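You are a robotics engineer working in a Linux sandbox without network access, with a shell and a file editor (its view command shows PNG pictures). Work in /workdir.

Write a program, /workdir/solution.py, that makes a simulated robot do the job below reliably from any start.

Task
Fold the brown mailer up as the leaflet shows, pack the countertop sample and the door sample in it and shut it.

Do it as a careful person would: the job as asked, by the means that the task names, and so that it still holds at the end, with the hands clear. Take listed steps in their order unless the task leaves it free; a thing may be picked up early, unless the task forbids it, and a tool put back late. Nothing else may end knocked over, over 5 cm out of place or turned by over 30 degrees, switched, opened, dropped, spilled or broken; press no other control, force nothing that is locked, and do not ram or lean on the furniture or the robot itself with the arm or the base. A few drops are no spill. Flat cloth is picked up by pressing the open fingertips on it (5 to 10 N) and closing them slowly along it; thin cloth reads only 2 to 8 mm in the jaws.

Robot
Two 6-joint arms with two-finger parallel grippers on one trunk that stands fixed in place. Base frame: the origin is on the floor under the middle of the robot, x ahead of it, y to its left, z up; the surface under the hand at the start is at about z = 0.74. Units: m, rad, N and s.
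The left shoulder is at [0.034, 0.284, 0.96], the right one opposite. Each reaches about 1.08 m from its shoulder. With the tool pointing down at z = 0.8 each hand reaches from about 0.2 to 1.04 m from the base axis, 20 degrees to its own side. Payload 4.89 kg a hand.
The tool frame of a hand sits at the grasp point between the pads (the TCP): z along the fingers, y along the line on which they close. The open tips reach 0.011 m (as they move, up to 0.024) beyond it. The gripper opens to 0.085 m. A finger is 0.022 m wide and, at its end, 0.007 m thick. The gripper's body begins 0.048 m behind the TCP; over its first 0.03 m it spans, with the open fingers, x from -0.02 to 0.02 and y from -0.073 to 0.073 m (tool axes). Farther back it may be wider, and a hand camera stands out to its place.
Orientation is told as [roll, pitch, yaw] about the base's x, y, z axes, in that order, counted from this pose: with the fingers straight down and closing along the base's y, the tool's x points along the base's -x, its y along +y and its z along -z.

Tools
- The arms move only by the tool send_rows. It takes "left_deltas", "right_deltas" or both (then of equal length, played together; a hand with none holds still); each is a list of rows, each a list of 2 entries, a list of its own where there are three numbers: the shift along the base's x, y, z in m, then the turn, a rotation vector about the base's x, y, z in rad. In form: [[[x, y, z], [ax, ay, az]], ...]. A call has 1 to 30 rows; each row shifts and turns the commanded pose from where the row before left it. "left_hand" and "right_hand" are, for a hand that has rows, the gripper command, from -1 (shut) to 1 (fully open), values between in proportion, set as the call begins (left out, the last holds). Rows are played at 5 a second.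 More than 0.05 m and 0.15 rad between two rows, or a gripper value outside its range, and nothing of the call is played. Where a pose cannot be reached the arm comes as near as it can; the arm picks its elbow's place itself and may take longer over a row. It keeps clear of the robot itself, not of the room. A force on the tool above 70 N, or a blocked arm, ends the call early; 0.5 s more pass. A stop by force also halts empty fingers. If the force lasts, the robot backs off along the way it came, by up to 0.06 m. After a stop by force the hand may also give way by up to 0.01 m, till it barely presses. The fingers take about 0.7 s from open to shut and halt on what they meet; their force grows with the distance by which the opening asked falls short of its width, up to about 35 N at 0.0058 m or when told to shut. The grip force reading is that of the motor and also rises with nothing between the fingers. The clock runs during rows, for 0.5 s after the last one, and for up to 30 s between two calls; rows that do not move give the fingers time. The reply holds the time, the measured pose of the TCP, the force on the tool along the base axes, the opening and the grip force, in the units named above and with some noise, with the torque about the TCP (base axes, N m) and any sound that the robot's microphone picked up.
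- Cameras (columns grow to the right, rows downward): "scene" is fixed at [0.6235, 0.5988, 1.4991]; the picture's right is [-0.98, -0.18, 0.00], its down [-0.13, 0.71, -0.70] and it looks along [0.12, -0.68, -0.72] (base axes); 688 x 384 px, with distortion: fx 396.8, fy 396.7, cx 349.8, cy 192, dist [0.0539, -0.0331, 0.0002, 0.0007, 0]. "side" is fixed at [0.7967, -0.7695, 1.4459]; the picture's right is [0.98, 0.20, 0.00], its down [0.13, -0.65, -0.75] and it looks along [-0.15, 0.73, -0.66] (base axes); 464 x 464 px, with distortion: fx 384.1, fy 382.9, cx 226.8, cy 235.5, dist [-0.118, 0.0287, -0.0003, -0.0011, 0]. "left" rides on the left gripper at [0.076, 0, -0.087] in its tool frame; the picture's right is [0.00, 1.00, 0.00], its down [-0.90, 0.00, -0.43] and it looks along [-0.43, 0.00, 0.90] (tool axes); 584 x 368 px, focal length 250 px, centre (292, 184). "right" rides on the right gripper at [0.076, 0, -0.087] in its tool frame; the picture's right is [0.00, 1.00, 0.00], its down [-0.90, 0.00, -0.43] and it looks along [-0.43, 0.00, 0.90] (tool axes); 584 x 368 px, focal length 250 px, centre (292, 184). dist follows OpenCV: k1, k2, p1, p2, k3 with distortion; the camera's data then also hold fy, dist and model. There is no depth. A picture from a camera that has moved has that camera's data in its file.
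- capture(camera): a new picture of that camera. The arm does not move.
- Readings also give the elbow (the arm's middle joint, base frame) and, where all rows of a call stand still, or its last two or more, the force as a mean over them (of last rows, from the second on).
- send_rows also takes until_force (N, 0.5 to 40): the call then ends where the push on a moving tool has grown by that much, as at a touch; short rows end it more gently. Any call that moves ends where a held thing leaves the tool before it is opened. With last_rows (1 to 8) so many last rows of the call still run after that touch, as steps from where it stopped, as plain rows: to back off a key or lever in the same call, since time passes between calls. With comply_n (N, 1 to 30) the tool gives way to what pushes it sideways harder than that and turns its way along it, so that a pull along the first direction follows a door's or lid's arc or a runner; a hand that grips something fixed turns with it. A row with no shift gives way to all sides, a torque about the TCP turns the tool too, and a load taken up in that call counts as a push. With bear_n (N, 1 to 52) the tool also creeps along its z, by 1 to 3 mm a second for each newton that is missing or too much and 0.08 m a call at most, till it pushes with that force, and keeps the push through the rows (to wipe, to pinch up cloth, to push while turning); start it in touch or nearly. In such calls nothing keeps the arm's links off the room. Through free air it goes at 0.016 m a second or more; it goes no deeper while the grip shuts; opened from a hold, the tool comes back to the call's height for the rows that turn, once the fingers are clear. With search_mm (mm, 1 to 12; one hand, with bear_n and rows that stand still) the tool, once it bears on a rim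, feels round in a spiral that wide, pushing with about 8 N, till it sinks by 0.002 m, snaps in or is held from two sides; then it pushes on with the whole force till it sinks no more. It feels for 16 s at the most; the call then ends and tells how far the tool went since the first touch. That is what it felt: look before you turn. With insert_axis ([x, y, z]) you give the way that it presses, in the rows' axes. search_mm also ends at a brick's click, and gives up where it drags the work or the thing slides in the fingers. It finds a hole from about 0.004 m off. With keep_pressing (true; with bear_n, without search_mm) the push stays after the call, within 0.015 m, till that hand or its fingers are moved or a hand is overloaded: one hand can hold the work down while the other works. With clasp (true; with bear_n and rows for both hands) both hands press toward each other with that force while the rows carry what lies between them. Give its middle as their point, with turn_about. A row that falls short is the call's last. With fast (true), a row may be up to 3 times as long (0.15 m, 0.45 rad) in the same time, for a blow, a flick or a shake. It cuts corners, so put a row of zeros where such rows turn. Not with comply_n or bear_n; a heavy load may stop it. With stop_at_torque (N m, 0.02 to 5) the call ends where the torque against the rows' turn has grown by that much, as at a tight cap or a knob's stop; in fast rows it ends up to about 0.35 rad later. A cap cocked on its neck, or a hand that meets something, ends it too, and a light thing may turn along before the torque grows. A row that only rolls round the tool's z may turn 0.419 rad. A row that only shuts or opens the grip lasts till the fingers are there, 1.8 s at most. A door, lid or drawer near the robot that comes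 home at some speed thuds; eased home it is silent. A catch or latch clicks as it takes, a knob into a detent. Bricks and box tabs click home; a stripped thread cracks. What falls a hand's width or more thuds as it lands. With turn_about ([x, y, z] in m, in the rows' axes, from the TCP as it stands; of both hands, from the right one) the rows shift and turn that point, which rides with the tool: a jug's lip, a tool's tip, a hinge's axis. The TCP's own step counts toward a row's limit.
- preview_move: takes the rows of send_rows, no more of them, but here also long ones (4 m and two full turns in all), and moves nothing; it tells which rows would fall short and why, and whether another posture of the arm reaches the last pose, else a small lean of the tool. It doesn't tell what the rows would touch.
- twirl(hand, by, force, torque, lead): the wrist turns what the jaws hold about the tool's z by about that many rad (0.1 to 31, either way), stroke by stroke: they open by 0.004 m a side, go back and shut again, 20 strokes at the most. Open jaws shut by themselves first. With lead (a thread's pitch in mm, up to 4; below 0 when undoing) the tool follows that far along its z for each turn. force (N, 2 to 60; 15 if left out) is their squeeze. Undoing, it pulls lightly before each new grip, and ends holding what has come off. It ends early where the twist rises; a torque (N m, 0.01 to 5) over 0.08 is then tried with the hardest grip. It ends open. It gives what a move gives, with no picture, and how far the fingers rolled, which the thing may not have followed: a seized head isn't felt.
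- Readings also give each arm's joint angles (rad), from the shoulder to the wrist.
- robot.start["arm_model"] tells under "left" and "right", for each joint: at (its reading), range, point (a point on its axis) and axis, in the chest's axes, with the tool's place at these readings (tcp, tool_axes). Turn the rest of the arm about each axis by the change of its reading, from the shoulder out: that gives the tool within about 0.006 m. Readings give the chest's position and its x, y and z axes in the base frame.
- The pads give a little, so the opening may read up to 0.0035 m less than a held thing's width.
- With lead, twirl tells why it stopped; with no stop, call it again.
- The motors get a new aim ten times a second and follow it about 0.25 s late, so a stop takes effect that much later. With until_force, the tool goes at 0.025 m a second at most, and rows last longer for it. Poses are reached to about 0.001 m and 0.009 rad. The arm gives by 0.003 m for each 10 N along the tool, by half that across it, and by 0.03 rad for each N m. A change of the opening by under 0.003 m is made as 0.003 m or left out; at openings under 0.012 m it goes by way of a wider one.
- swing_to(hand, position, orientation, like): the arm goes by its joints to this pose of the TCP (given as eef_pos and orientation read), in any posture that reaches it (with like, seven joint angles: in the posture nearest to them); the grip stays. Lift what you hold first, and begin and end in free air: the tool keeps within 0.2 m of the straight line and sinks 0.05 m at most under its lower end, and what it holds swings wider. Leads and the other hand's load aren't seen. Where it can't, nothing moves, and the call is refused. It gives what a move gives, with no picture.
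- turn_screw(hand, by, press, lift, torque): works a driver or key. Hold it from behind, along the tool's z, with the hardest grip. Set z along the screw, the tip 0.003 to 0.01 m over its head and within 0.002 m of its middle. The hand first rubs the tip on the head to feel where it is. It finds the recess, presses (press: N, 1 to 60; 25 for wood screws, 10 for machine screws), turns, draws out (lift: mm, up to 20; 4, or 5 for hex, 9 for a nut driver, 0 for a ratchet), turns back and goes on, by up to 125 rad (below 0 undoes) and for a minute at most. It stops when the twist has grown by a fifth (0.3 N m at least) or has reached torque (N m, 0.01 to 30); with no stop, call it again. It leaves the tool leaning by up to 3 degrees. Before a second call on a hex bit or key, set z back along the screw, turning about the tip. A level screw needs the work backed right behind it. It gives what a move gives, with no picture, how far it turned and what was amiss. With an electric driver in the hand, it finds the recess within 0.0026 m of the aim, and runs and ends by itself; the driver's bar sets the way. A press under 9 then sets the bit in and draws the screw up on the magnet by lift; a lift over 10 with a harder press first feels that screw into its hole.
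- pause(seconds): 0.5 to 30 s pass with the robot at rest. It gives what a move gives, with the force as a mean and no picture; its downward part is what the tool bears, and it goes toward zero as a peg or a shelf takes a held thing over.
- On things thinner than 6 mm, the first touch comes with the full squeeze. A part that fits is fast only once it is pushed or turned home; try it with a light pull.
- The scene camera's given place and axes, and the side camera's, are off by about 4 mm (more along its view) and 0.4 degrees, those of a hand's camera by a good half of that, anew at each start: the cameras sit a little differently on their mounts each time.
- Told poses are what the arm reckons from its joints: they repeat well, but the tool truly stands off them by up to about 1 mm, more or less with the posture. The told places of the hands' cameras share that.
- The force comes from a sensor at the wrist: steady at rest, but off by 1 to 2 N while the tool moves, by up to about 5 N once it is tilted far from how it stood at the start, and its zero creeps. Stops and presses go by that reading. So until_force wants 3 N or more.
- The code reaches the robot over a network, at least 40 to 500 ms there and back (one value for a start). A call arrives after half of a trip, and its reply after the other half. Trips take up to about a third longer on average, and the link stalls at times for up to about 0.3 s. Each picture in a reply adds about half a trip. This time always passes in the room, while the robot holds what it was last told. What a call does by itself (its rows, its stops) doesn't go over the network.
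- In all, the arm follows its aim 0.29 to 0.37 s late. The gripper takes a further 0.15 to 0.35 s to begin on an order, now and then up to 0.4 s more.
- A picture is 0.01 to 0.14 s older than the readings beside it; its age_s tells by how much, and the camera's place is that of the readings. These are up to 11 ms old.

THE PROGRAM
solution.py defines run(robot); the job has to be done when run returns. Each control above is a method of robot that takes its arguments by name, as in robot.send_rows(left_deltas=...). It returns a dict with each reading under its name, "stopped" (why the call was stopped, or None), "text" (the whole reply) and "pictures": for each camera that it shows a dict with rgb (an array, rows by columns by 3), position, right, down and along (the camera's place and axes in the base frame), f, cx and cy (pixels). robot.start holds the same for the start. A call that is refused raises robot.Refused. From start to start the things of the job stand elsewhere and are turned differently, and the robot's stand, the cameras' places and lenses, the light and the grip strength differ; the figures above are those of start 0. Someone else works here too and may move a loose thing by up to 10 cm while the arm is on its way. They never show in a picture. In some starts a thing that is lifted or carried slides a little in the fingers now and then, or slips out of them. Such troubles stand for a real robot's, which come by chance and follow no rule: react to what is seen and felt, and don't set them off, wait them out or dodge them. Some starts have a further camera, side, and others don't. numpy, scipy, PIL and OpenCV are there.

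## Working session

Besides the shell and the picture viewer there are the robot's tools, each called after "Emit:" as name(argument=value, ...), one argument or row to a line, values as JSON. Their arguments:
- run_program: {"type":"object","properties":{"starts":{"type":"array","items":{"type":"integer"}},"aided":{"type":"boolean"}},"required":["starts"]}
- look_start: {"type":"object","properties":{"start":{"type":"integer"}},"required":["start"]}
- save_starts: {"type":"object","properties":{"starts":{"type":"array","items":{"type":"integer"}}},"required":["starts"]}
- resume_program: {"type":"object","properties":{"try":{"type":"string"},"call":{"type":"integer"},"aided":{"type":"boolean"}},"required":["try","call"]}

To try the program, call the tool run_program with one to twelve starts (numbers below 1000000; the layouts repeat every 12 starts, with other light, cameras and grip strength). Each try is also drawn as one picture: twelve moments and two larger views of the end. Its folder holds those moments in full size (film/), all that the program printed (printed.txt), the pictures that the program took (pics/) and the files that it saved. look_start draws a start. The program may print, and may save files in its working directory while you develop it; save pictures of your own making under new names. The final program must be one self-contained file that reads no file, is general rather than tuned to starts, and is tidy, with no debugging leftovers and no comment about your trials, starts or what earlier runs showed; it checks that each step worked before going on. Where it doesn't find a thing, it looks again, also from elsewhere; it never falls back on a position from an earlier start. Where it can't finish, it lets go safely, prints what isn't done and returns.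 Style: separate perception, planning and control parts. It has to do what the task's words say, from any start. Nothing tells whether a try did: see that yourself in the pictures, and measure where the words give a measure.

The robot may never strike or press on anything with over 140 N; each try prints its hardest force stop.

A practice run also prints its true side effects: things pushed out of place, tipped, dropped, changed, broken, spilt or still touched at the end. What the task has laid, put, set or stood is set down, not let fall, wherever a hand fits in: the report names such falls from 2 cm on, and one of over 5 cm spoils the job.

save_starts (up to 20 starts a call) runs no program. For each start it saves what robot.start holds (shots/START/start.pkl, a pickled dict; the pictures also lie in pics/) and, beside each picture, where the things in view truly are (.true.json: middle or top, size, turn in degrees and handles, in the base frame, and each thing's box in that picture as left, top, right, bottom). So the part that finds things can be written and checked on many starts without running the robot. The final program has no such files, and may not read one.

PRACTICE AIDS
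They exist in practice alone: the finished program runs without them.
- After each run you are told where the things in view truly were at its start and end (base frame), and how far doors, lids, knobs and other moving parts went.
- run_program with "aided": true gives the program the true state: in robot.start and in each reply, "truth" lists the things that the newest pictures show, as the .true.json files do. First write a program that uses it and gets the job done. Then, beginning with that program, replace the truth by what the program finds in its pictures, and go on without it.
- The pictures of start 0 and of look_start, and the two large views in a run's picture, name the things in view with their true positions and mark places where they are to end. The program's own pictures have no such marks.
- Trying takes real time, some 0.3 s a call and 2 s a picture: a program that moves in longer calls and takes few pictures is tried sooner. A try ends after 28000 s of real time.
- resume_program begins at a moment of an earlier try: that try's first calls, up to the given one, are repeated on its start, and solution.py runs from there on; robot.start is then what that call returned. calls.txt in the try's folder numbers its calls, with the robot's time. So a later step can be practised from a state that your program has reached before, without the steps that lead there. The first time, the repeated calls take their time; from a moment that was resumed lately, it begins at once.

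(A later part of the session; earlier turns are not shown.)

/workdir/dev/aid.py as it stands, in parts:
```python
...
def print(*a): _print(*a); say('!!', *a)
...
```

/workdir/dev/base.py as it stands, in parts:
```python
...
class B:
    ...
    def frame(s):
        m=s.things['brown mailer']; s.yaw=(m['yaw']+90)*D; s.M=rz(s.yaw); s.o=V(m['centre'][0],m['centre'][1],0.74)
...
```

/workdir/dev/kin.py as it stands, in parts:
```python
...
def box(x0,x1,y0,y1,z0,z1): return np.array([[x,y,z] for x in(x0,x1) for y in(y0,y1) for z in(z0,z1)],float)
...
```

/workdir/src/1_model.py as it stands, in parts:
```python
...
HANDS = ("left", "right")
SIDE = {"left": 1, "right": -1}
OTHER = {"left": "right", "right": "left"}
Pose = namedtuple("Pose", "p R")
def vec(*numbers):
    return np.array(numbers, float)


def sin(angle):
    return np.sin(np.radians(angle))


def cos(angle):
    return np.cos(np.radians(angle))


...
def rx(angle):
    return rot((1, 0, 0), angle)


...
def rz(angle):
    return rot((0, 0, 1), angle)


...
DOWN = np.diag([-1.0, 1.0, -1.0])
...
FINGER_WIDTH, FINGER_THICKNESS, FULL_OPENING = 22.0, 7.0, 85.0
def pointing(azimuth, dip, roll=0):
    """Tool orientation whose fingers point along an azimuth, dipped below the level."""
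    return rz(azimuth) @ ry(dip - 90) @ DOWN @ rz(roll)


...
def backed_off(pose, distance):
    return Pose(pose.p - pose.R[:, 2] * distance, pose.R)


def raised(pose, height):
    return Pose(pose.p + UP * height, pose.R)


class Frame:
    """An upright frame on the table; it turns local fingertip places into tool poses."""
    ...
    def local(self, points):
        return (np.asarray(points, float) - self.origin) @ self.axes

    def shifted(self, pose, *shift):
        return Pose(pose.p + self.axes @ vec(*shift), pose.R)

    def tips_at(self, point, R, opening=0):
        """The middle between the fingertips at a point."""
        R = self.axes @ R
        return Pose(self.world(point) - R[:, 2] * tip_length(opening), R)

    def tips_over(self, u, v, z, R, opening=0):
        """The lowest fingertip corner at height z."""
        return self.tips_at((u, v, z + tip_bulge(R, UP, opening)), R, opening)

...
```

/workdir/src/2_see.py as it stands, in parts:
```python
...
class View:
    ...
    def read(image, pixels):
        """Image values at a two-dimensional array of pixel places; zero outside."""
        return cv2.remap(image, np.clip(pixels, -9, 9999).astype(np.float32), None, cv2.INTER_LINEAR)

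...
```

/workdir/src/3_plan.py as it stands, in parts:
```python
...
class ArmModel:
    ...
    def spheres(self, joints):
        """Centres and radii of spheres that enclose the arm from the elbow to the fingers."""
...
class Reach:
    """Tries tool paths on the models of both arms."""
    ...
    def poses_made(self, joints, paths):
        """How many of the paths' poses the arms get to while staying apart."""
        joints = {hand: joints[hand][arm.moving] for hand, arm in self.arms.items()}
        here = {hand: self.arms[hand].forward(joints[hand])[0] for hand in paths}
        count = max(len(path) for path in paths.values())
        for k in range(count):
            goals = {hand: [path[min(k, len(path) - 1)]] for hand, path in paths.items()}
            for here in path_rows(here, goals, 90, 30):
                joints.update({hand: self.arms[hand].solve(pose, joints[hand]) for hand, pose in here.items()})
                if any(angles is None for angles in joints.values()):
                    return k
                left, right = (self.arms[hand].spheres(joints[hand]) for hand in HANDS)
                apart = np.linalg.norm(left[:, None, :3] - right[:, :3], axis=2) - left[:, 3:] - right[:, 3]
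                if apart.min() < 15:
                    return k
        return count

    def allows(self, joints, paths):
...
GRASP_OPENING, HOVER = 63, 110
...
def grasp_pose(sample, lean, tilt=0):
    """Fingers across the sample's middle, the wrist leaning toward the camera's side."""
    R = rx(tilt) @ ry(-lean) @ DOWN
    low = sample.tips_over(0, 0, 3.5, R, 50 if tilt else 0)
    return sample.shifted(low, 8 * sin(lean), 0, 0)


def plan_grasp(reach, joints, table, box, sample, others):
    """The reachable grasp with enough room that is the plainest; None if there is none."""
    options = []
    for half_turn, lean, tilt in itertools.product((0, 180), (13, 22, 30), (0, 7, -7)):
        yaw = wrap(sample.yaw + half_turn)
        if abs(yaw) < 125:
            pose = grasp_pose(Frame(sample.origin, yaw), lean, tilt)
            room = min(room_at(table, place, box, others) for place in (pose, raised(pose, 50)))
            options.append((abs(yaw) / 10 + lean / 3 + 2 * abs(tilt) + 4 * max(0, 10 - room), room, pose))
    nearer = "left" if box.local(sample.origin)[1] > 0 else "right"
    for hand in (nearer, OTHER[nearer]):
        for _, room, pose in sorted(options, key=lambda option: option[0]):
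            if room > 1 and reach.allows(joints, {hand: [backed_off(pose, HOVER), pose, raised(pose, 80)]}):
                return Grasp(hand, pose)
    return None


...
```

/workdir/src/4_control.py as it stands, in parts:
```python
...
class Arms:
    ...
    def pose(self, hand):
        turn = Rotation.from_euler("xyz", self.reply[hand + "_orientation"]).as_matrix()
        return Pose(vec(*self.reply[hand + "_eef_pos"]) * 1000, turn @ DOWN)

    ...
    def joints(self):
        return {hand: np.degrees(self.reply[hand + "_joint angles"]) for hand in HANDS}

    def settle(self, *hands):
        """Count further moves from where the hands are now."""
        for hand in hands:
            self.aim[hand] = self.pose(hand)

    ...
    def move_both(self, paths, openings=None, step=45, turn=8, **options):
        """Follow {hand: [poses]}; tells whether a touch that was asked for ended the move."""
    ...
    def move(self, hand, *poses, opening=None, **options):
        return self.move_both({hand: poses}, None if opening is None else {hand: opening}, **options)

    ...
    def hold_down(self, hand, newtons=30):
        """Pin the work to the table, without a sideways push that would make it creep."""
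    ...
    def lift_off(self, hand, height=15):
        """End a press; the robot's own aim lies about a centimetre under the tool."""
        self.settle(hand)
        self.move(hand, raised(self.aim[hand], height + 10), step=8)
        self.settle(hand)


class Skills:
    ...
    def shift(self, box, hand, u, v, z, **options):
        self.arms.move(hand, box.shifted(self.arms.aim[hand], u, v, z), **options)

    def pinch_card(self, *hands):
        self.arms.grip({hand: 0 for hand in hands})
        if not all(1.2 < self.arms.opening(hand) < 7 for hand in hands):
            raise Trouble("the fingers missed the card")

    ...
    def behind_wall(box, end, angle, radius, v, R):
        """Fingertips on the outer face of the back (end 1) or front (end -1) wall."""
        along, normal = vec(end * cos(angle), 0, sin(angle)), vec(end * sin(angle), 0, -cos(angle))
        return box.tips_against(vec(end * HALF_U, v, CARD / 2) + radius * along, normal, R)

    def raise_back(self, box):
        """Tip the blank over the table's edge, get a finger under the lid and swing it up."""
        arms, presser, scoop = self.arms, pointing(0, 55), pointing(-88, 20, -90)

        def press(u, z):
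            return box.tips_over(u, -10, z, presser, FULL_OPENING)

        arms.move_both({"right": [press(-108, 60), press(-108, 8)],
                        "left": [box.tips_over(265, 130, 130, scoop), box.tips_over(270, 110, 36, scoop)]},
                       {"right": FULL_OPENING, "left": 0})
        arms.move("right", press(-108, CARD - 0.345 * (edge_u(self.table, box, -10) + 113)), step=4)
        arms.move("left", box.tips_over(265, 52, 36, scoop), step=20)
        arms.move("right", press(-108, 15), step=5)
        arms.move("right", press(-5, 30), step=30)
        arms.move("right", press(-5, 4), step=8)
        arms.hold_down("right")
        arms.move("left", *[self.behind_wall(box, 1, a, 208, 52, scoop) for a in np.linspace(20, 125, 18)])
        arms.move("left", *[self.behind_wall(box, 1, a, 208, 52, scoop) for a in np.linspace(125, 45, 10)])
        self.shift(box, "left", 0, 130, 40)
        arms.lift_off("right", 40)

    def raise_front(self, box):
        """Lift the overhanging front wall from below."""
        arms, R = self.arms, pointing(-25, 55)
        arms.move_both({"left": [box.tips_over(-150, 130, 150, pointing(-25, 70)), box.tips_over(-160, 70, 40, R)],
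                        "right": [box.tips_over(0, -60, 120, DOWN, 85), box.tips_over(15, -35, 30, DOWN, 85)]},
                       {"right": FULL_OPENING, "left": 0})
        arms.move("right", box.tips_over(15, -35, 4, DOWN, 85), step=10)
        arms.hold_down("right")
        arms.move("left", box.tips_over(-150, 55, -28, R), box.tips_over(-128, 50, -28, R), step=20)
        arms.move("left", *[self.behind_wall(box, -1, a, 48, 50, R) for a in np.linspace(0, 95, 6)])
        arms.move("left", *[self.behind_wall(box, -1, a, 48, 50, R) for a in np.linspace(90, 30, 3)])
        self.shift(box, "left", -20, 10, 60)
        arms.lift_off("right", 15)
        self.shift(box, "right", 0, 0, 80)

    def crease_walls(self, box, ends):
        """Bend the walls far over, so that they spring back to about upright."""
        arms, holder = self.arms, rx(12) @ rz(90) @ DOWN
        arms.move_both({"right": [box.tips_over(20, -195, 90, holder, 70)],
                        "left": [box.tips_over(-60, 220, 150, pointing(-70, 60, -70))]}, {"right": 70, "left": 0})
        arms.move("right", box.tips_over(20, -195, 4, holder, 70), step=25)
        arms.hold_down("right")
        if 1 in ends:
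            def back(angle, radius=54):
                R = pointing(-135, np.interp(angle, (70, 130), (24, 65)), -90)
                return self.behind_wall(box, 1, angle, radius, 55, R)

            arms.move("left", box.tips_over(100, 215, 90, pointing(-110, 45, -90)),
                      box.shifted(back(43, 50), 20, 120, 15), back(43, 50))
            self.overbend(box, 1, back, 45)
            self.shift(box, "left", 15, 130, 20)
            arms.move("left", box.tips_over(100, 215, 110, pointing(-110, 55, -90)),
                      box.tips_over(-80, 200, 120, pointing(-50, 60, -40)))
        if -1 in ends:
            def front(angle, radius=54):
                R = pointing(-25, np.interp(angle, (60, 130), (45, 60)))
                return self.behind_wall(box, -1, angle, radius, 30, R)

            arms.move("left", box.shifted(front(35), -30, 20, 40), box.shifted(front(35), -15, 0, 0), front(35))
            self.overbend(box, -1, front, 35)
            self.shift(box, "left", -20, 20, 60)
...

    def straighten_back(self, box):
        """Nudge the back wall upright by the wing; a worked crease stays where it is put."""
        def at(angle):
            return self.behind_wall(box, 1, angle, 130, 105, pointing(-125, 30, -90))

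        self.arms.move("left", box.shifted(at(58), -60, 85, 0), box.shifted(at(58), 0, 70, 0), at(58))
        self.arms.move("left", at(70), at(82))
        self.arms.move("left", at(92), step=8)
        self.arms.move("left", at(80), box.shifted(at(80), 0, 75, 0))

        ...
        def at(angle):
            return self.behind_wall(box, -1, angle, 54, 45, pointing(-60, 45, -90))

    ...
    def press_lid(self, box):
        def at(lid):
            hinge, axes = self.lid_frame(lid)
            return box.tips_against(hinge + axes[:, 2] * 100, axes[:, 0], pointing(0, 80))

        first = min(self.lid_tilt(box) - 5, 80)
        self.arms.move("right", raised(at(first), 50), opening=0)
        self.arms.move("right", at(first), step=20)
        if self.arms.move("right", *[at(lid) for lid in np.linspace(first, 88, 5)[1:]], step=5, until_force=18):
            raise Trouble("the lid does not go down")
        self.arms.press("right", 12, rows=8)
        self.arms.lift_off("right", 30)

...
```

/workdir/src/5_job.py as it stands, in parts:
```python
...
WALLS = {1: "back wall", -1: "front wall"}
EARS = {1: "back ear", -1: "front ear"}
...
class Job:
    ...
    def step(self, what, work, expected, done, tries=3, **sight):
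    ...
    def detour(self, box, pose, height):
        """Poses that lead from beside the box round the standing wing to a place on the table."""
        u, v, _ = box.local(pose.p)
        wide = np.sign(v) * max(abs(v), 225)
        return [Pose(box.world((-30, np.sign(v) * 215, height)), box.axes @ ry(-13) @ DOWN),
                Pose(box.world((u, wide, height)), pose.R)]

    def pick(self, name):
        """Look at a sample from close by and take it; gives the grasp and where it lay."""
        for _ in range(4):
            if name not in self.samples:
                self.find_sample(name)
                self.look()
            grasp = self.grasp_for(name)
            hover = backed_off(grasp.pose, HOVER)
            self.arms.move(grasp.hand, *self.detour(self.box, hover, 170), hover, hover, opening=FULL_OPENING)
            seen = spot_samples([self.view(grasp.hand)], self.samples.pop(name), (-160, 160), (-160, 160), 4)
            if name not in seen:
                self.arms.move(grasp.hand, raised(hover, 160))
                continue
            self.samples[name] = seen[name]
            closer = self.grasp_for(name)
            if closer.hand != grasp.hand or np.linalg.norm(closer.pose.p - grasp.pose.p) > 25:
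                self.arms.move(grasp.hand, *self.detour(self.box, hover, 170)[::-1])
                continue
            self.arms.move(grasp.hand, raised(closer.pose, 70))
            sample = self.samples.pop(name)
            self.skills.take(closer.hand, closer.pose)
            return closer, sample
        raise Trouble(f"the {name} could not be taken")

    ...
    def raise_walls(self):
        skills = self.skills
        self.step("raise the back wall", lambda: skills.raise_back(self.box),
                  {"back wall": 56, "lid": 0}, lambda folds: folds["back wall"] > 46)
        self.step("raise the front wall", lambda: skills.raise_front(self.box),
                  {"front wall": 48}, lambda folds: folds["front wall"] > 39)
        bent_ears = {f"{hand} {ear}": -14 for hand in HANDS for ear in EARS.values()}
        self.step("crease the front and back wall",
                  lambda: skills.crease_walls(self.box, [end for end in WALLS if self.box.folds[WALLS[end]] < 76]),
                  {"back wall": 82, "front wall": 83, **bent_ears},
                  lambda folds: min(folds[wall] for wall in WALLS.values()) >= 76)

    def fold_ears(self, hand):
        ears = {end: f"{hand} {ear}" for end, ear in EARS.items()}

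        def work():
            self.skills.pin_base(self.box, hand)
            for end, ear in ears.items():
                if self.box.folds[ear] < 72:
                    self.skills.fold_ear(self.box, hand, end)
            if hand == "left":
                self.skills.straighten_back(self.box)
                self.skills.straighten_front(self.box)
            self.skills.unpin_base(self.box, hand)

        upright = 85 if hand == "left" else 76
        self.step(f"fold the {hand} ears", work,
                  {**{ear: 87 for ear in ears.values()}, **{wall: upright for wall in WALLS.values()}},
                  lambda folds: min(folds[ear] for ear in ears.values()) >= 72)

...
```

```bash
cd /workdir; python3 - <<'EOF'
s=open('src/4_control.py').read()
s=s.replace("""        arms, presser, scoop = self.arms, pointing(0, 55), pointing(-88, 20, -90)

        def press(u, z):
            return box.tips_over(u, -10, z, presser, FULL_OPENING)
""","""        arms, scoop = self.arms, pointing(-88, 20, -90)

        def press(u, z):
            return box.tips_over(u, -10, z, pointing(0, np.interp(u, (-108, -5), (60, 55))), FULL_OPENING)
""")
s=s.replace("""        arms, R = self.arms, pointing(-25, 55)
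        arms.move_both({"left": [box.tips_over(-150, 130, 150, pointing(-25, 70)), box.tips_over(-160, 70, 40, R)],""",
"""        arms, R = self.arms, pointing(22, 56)
        arms.move_both({"left": [box.tips_over(-140, 130, 150, pointing(0, 75)), box.tips_over(-155, 45, 40, R)],""")
s=s.replace("""box.tips_over(-150, 55, -28, R), box.tips_over(-128, 50, -28, R), step=20)""","""box.tips_over(-142, 45, -20, R), box.tips_over(-128, 50, -28, R), step=20)""")
s=s.replace("""                R = pointing(-25, np.interp(angle, (60, 130), (45, 60)))
                return self.behind_wall(box, -1, angle, radius, 30, R)

            arms.move("left", box.shifted(front(35), -30, 20, 40), box.shifted(front(35), -15, 0, 0), front(35))""",
"""                R = pointing(20, np.interp(angle, (60, 130), (48, 60)))
                return self.behind_wall(box, -1, angle, radius, 30, R)

            arms.move("left", box.tips_over(-125, 60, 110, pointing(10, 65)), box.shifted(front(35), -15, 0, 10),
                      front(35))""")
s=s.replace("""    def pinch_card(self, *hands):""","""    def stand_aside(self, box, hand):
        self.arms.move(hand, box.tips_at((-30, SIDE[hand] * 260, 260), DOWN))

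    def pinch_card(self, *hands):""")
s=s.replace("""        self.arms.move("right", raised(at(first), 50), opening=0)""","""        self.stand_aside(box, "left")
        self.arms.move("right", raised(at(first), 50), opening=0)""")
open('src/4_control.py','w').write(s)
s=open('src/5_job.py').read()
s=s.replace("""            hover = backed_off(grasp.pose, HOVER)
""","""            hover = backed_off(grasp.pose, HOVER)
            self.skills.stand_aside(self.box, OTHER[grasp.hand])
""")
open('src/5_job.py','w').write(s)
EOF
for s in 3 0 1 2 7 10; do echo "--- $s"; python3 dev/dry.py 036_start$s; done 2>&1 | cut -c1-200
```

```text
--- 3
edge [522.   86.1 740. ] 0.0 span (np.float64(-484.0), np.float64(292.0)) goal [545.  -21.9 740. ] {'door sample': (array([ 709.2, -302.8]), 4), 'countertop sample': (array([ 750.6, -195.8]), -36)}
   parked countertop sample [ 842.  -253.9  740. ] 0
   stroke to [545.  -21.9 740. ] 0
raise_back        26s arms   42 lgrip-w3    own   80 body   22 table   16 ik 0.000 dq 0.16  r:Fw=0#24 l:teal=24#25
raise_front       15s arms    2 grip-grip   own   65 body   18 table   34 ik 0.000 dq 0.18  
crease_walls      41s arms  130 grip-grip   own   57 body   22 table    7 ik 0.000 dq 0.26  r:Riw=2#46
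put_in             6s arms  124 lgrip-w3    own   97 body  175 table   74 ik 0.000 dq 0.11  r:door=22#162
The mailer is folded, packed and shut.
calls 232 robot time 456 cpu 7
--- 0
edge [522.   28.3 740. ] 0.0 span (np.float64(-424.0), np.float64(356.0)) goal [545.  -15.7 740. ] {'door sample': (array([ 865.2, -176.7]), 63), 'countertop sample': (array([ 654.4, -335.8]), -58)}
   parked door sample [ 782.  -251.7  740. ] 0
   stroke to [545.  -15.7 740. ] 0
raise_front       15s arms    2 grip-grip   own   65 body   17 table   34 ik 0.000 dq 0.18  
crease_walls      41s arms  130 grip-grip   own   57 body   22 table    7 ik 0.000 dq 0.26  r:Riw=2#45
The mailer is folded, packed and shut.
calls 231 robot time 451 cpu 7
--- 1
edge [570.  235.7 740. ] 0.0 span (np.float64(-444.0), np.float64(348.0)) goal [593.  151.7 740. ] {'countertop sample': (array([718.2, -31.2]), -76), 'door sample': (array([923.8, -29.5]), 76)}
   parked countertop sample [ 750.  -144.3  740. ] 0
lay the blank out: there is no way to grip the door sample
stand_aside        5s arms  108 grip-grip   own  -34 body   95 table -158 ik 3.164 dq 2.29  
pick              15s arms   40 grip-grip   own  -34 body   95 table  116 ik 2.969 dq 3.15  
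take               6s arms   48 rgrip-elbow own  -34 body   95 table   42 ik 0.000 dq 0.04  
park               4s arms   38 rgrip-elbow own  -34 body   95 table   74 ik 0.000 dq 0.13  
set_down           5s arms   25 rgrip-elbow own  -34 body   95 table   42 ik 0.000 dq 0.03  
park               1s arms   58 rgrip-fore  own  -34 body   95 table  129 ik 0.000 dq 0.08  
back_away          5s arms   50 rgrip-fore  own  -41 body   65 table  112 ik 2.899 dq 0.92  
look               5s arms   79 grip-grip   own  -42 body  -19 table  246 ik 3.135 dq 1.61  
lay the blank out: there is no way to grip the door sample
back_away          5s arms  274 rgrip-upper own   50 body   -5 table  248 ik 1.961 dq 0.06  
look               1s arms  275 rgrip-upper own   64 body   -5 table  248 ik 1.897 dq 0.14  
lay the blank out: there is no way to grip the door sample
back_away          5s arms  274 rgrip-upper own   50 body   -5 table  248 ik 1.961 dq 0.06  
look               1s arms  275 rgrip-upper own   64 body   -5 table  248 ik 1.897 dq 0.14  
lay the blank out: there is no way to grip the door sample
back_away          5s arms  274 rgrip-upper own   50 body   -5 table  248 ik 1.961 dq 0.06  
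look               1s arms  275 rgrip-upper own   64 body   -5 table  248 ik 1.897 dq 0.14  
lay the blank out: there is no way to grip the door sample
back_away          5s arms  274 rgrip-upper own   50 body   -5 table  248 ik 1.961 dq 0.06  
look               1s arms  275 rgrip-upper own   64 body   -5 table  248 ik 1.897 dq 0.14  
lay the blank out: there is no way to grip the door sample
back_away          5s arms  274 rgrip-upper own   50 body   -5 table  248 ik 1.961 dq 0.06  
look               1s arms  275 rgrip-upper own   64 body   -5 table  248 ik 1.897 dq 0.14  
lay the blank out: there is no way to grip the door sample
back_away          5s arms  274 rgrip-upper own   50 body   -5 table  248 ik 1.961 dq 0.06  
look               1s arms  275 rgrip-upper own   64 body   -5 table  248 ik 1.897 dq 0.14  
lay the blank out: there is no way to grip the door sample
back_away          5s arms  274 rgrip-upper own   50 body   -5 table  248 ik 1.961 dq 0.06  
look               1s arms  275 rgrip-upper own   64 body   -5 table  248 ik 1.897 dq 0.14  
lay the blank out: there is no way to grip the door sample
back_away          5s arms  274 rgrip-upper own   50 body   -5 table  248 ik 1.961 dq 0.06  
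look               1s arms  275 rgrip-upper own   64 body   -5 table  248 ik 1.897 dq 0.14  
lay the blank out: there is no way to grip the door sample
back_away          5s arms  274 rgrip-upper own   50 body   -5 table  248 ik 1.961 dq 0.06  
look               1s arms  275 rgrip-upper own   64 body   -5 table  248 ik 1.897 dq 0.14  
Stopped: could not bring the blank to the table's edge.
Not done: lay the blank at the table's edge; raise the front and back wall; fold the right ears; fold the left ears; roll the left side; roll the right side; slide the box onto the table; pack the sam
calls 63 robot time 104 cpu 6
--- 2
edge [520.  124.2 740. ] 0.0 span (np.float64(-432.0), np.float64(360.0)) goal [543.   52.2 740. ] {'door sample': (array([ 654.2, -232.5]), -27), 'countertop sample': (array([ 577.8, -111.3]), -73)}
   parked countertop sample [ 780.  -175.8  740. ] 0
   parked door sample [ 640.  -235.8  740. ] 0
   stroke to [543.   52.2 740. ] 0
raise_front       15s arms    2 grip-grip   own   67 body    6 table   34 ik 0.000 dq 0.19  
crease_walls      41s arms  130 grip-grip   own   59 body   11 table    7 ik 0.000 dq 0.29  r:Riw=2#57
The mailer is folded, packed and shut.
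calls 243 robot time 469 cpu 7
--- 7
edge [522. 280. 740.] 0.0 span (np.float64(-488.0), np.float64(304.0)) goal [545. 152. 740.] {'door sample': (array([848.4,   8.5]), -90), 'countertop sample': (array([ 627.5, -155.6]), 6)}
   parked door sample [782. -80. 740.] 0
   stroke to [545. 152. 740.] 0
raise_front       15s arms    2 grip-grip   own   71 body  -10 table   34 ik 0.000 dq 0.25  
crease_walls      41s arms  130 grip-grip   own   64 body   -5 table    7 ik 0.000 dq 0.30  r:Riw=2#45
The mailer is folded, packed and shut.
calls 231 robot time 453 cpu 7
--- 10
edge [520.   65.5 740. ] 0.0 span (np.float64(-420.0), np.float64(368.0)) goal [543.  30. 740.] {'door sample': (array([ 571.4, -242.2]), -78), 'countertop sample': (array([ 677. , -220.8]), -12)}
   parked countertop sample [ 700.  -234.5  740. ] 0
   parked door sample [ 580.  -294.5  740. ] 90
   stroke to [543.  30. 740.] 0
raise_front       15s arms    2 grip-grip   own   66 body    9 table   34 ik 0.000 dq 0.19  
crease_walls      41s arms  130 grip-grip   own   59 body   15 table    7 ik 0.000 dq 0.28  r:Riw=2#57
fold_ear          19s arms   35 grip-grip   own   99 body   80 table   32 ik 0.000 dq 0.18  r:Bw=4#82 r:Rlidwg=0#82 r:coun=25#82
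The mailer is folded, packed and shut.
calls 243 robot time 477 cpu 7
```

```bash
cd /workdir; python3 - <<'EOF'
s=open('src/4_control.py').read()
a=s.index("    def raise_front(self, box):"); b=s.index("    def straighten_back(self, box):")
s=s[:a]+'''    def raise_front(self, box):
        """Lift the overhanging front wall from below."""
        arms, R = self.arms, pointing(-25, 56)

        def hold(z):
            return box.tips_over(24, 45, z, rx(-6) @ DOWN, 70)

        arms.move_both({"right": [box.tips_over(-140, -130, 150, pointing(0, 75)), box.tips_over(-155, -50, 40, R)],
                        "left": [box.shifted(hold(120), -25, 40, 0), hold(30)]}, {"left": 70, "right": 0})
        arms.move("left", hold(4), step=10)
        arms.hold_down("left")
        arms.move("right", box.tips_over(-142, -50, -20, R), box.tips_over(-128, -55, -28, R), step=20)
        arms.move("right", *[self.behind_wall(box, -1, a, 48, -55, R) for a in np.linspace(0, 95, 6)])
        arms.move("right", *[self.behind_wall(box, -1, a, 48, -55, R) for a in np.linspace(90, 30, 3)])
        self.shift(box, "right", -15, -20, 70)
        arms.lift_off("left", 15)
        self.shift(box, "left", -15, 40, 80)

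    def crease_wall(self, box, end):
        """Bend the back or front wall far over, so that it springs back to about upright."""
        arms, hand = self.arms, "left" if end > 0 else "right"
        holder = OTHER[hand]

        def hold(z):
            return box.tips_over(20, -end * 195, z, rx(end * 12) @ rz(end * 90) @ DOWN, 70)

        def at(angle, radius=54):
            if end > 0:
                R = pointing(-135, np.interp(angle, (70, 130), (24, 65)), -90)
            else:
                R = pointing(-25, np.interp(angle, (60, 130), (53, 60)))
            return self.behind_wall(box, end, angle, radius, 55 if end > 0 else -20, R)

        if end > 0:
            way_in = [box.tips_over(20, 220, 150, pointing(-90, 55, -90)),
                      box.tips_over(100, 215, 90, pointing(-110, 45, -90)), box.shifted(at(43, 50), 20, 120, 15)]
        else:
            way_in = [box.tips_over(-125, -90, 130, pointing(-10, 68)), box.shifted(at(35), -15, 0, 10)]
        first = 43 if end > 0 else 35
        arms.move_both({holder: [hold(90)], hand: way_in[:1]}, {holder: 70, hand: 0})
        arms.move(holder, hold(4), step=25)
        arms.hold_down(holder)
        arms.move(hand, *way_in[1:], at(first, 50))
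        arms.move(hand, *[at(angle) for angle in np.linspace(first, 138, 6)])
        for newtons in (30, 34):
            arms.press(hand, newtons, box.axes @ vec(-end * sin(30), 0, -cos(30)), rows=8)
        arms.move(hand, at(125, 52), step=15)
        arms.settle(hand)
        arms.move(hand, *[at(angle, 50) for angle in np.linspace(120, 70, 4)])
        if end > 0:
            arms.move(hand, box.shifted(at(70, 50), 15, 130, 20), *way_in[1::-1])
        else:
            arms.move(hand, box.shifted(at(70, 50), -20, 0, 10), way_in[0])
        arms.lift_off(holder, 15)
        self.shift(box, holder, -20, 0, 110)

'''+s[b:]
s=s.replace("""        self.arms.move(hand, box.tips_at((-30, SIDE[hand] * 260, 260), DOWN))""","""        beside = Frame(box.origin, self.table.frame.yaw)
        self.arms.move(hand, beside.tips_at((-30, SIDE[hand] * 260, 260), DOWN))""")
open('src/4_control.py','w').write(s)
s=open('src/5_job.py').read()
a=s.index("        bent_ears = {"); b=s.index("    def fold_ears(self, hand):")
s=s[:a]+'''        for end, wall in WALLS.items():
            self.step(f"crease the {wall}", lambda: skills.crease_wall(self.box, end),
                      {wall: 83, **{f"{hand} {EARS[end]}": -14 for hand in HANDS}},
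                      lambda folds: folds[wall] >= 76)

'''+s[b:]
s=s.replace('''        u, v, _ = box.local(pose.p)
        wide =''','''        if box.folds["back wall"] < 20:
            return [Pose(vec(*pose.p[:2], box.origin[2] + height), pose.R)] * 2
        u, v, _ = box.local(pose.p)
        wide =''')
open('src/5_job.py','w').write(s)
EOF
cat > /tmp/q.py <<'EOF'
import sys; sys.path.insert(0,'/workdir/dev'); import kin,glob
exec(''.join(open(f).read() for f in sorted(glob.glob('/workdir/src/*.py'))))
r=Reach(kin.ST); print(r.arms['right'].limits, r.arms['right'].rest)
J={h:np.degrees(kin.ST[h+'_joint angles']) for h in HANDS}
for yaw in(76,-104):
  for lean in (0,13,22):
    for tilt in(-20,-14,-7,0,7,14,20):
        p=grasp_pose(Frame((925,-31,740),yaw),lean,tilt); print(yaw,lean,tilt,r.poses_made(J,{'right':[backed_off(p,HOVER),p,raised(p,80)]}),end=' | ')
    print()
EOF
python3 /tmp/q.py
```

```text
[[-162.00001556  -86.99984018   10.00019566  -58.00015434 -162.00001556
  -167.00021824]
 [ 162.00001556  104.00007092  156.00000153  265.00006543  162.00001556
   167.00021824]] [ -4.7297666    1.43010266 110.59002178 112.00007092  90.00995074
  -4.65012547]
76 0 -20 3 | 76 0 -14 3 | 76 0 -7 0 | 76 0 0 0 | 76 0 7 0 | 76 0 14 0 | 76 0 20 0 | 
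76 13 -20 3 | 76 13 -14 3 | 76 13 -7 3 | 76 13 0 3 | 76 13 7 0 | 76 13 14 0 | 76 13 20 0 | 
76 22 -20 3 | 76 22 -14 3 | 76 22 -7 3 | 76 22 0 3 | 76 22 7 2 | 76 22 14 0 | 76 22 20 0 | 
-104 0 -20 0 | -104 0 -14 0 | -104 0 -7 0 | -104 0 0 0 | -104 0 7 0 | -104 0 14 3 | -104 0 20 3 | 
-104 13 -20 0 | -104 13 -14 0 | -104 13 -7 0 | -104 13 0 0 | -104 13 7 0 | -104 13 14 0 | -104 13 20 2 | 
-104 22 -20 0 | -104 22 -14 0 | -104 22 -7 0 | -104 22 0 0 | -104 22 7 0 | -104 22 14 0 | -104 22 20 0 | 
```

```bash
cd /workdir; for s in 3 1 2 7; do echo "--- $s"; python3 dev/dry.py 036_start$s | head -20; done 2>&1 | cut -c1-200
```

```text
--- 3
edge [522.   86.1 740. ] 0.0 span (np.float64(-484.0), np.float64(292.0)) goal [545.  -21.9 740. ] {'door sample': (array([ 709.2, -302.8]), 4), 'countertop sample': (array([ 750.6, -195.8]), -36)}
   parked countertop sample [ 842.  -253.9  740. ] 0
   stroke to [545.  -21.9 740. ] 0
raise_back        26s arms   42 lgrip-w3    own   80 body   22 table   16 ik 0.000 dq 0.16  r:Fw=0#24 l:teal=24#25
crease_wall       26s arms  199 grip-grip   own  118 body  197 table    7 ik 0.000 dq 0.21  r:Riw=2#46
put_in             6s arms  124 lgrip-w3    own   97 body  175 table   74 ik 0.000 dq 0.11  r:door=22#167
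The mailer is folded, packed and shut.
calls 237 robot time 464 cpu 7
--- 1
edge [570.  235.7 740. ] 0.0 span (np.float64(-444.0), np.float64(348.0)) goal [593.  151.7 740. ] {'countertop sample': (array([718.2, -31.2]), -76), 'door sample': (array([923.8, -29.5]), 76)}
lay the blank out: there is no way to grip the countertop sample
pick               3s arms  -38 rgrip-w3    own  104 body  193 table  153 ik 0.000 dq 0.12  
back_away          5s arms  -39 rgrip-w3    own  104 body  202 table  153 ik 0.000 dq 0.06  
look               3s arms   -9 rgrip-w3    own  107 body  146 table  236 ik 0.000 dq 0.11  
   parked countertop sample [ 750.  -144.3  740. ] 0
   parked door sample [890.  -84.3 740. ] 0
   stroke to [622.3  99.6 740. ] 59
   stroke to [593.  151.7 740. ] 0
crease_wall       26s arms  199 grip-grip   own  118 body  177 table    7 ik 0.000 dq 0.22  r:Riw=2#74
crease_flap       19s arms   62 grip-grip   own   25 body  118 table   73 ik 0.000 dq 0.45  l:Low=6#221 l:Lwt=6#221
tuck_flap          6s arms   52 grip-grip   own   68 body   97 table   87 ik 0.000 dq 0.50  
The mailer is folded, packed and shut.
calls 265 robot time 521 cpu 9
--- 2
edge [520.  124.2 740. ] 0.0 span (np.float64(-432.0), np.float64(360.0)) goal [543.   52.2 740. ] {'door sample': (array([ 654.2, -232.5]), -27), 'countertop sample': (array([ 577.8, -111.3]), -73)}
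   parked countertop sample [ 780.  -175.8  740. ] 0
   parked door sample [ 640.  -235.8  740. ] 0
   stroke to [543.   52.2 740. ] 0
crease_wall       26s arms  199 grip-grip   own  118 body  192 table    7 ik 0.000 dq 0.20  r:Riw=2#57
The mailer is folded, packed and shut.
calls 248 robot time 478 cpu 7
--- 7
edge [522. 280. 740.] 0.0 span (np.float64(-488.0), np.float64(304.0)) goal [545. 152. 740.] {'door sample': (array([848.4,   8.5]), -90), 'countertop sample': (array([ 627.5, -155.6]), 6)}
   parked door sample [782. -80. 740.] 0
   stroke to [545. 152. 740.] 0
crease_wall       26s arms  199 grip-grip   own  117 body  171 table    7 ik 0.000 dq 0.19  r:Riw=2#45
The mailer is folded, packed and shut.
calls 236 robot time 462 cpu 7
```

```bash
cd /workdir; python3 - <<'EOF'
s=open('src/4_control.py').read()
s=s.replace("""    def stand_aside(self, box, hand):
        beside = Frame(box.origin, self.table.frame.yaw)
        self.arms.move(hand, beside.tips_at((-30, SIDE[hand] * 260, 260), DOWN))""","""    def stand_aside(self, hand, *places):
        \"\"\"Park the idle hand well to its own side of the places where the other one works.\"\"\"
        y = SIDE[hand] * (260 + max(SIDE[hand] * place[1] for place in places))
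        self.arms.move(hand, Pose(vec(560, y, self.table.frame.origin[2] + 290), DOWN))""")
s=s.replace('self.stand_aside(box, "left")','self.stand_aside("left", box.origin)')
open('src/4_control.py','w').write(s)
s=open('src/5_job.py').read()
s=s.replace("self.skills.stand_aside(self.box, OTHER[grasp.hand])","self.skills.stand_aside(OTHER[grasp.hand], self.box.origin, hover.p)")
open('src/5_job.py','w').write(s)
s=open('src/3_plan.py').read()
s=s.replace('''                left, right = (self.arms[hand].spheres(joints[hand]) for hand in HANDS)
                apart = np.linalg.norm(left[:, None, :3] - right[:, :3], axis=2) - left[:, 3:] - right[:, 3]
                if apart.min() < 15:
                    return k
        return count
''','''                if len(paths) == 2 and self.gap(joints) < 15:
                    return k
        return count

    def gap(self, joints):
        left, right = (self.arms[hand].spheres(joints[hand]) for hand in HANDS)
        return (np.linalg.norm(left[:, None, :3] - right[:, :3], axis=2) - left[:, 3:] - right[:, 3]).min()
''')
s=s.replace('''    nearer = "left" if box.local(sample.origin)[1] > 0 else "right"''','''    nearer = "left" if sample.origin[1] > box.origin[1] else "right"''')
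open('src/3_plan.py','w').write(s)
EOF
for s in 1; do echo "--- $s"; python3 dev/dry.py 036_start$s | head -20; done 2>&1 | cut -c1-200; ./mk truth
```

```text
--- 1
edge [570.  235.7 740. ] 0.0 span (np.float64(-444.0), np.float64(348.0)) goal [593.  151.7 740. ] {'countertop sample': (array([718.2, -31.2]), -76), 'door sample': (array([923.8, -29.5]), 76)}
   parked countertop sample [ 750.  -144.3  740. ] 0
   parked door sample [890.  -84.3 740. ] 0
   stroke to [622.3  99.6 740. ] 59
   stroke to [593.  151.7 740. ] 0
crease_wall       26s arms  199 grip-grip   own  118 body  177 table    7 ik 0.000 dq 0.22  r:Riw=2#67
crease_flap       19s arms   62 grip-grip   own   25 body  118 table   73 ik 0.000 dq 0.45  l:Low=6#214 l:Lwt=6#214
tuck_flap          6s arms   52 grip-grip   own   68 body   97 table   87 ik 0.000 dq 0.50  
The mailer is folded, packed and shut.
calls 258 robot time 508 cpu 8
```

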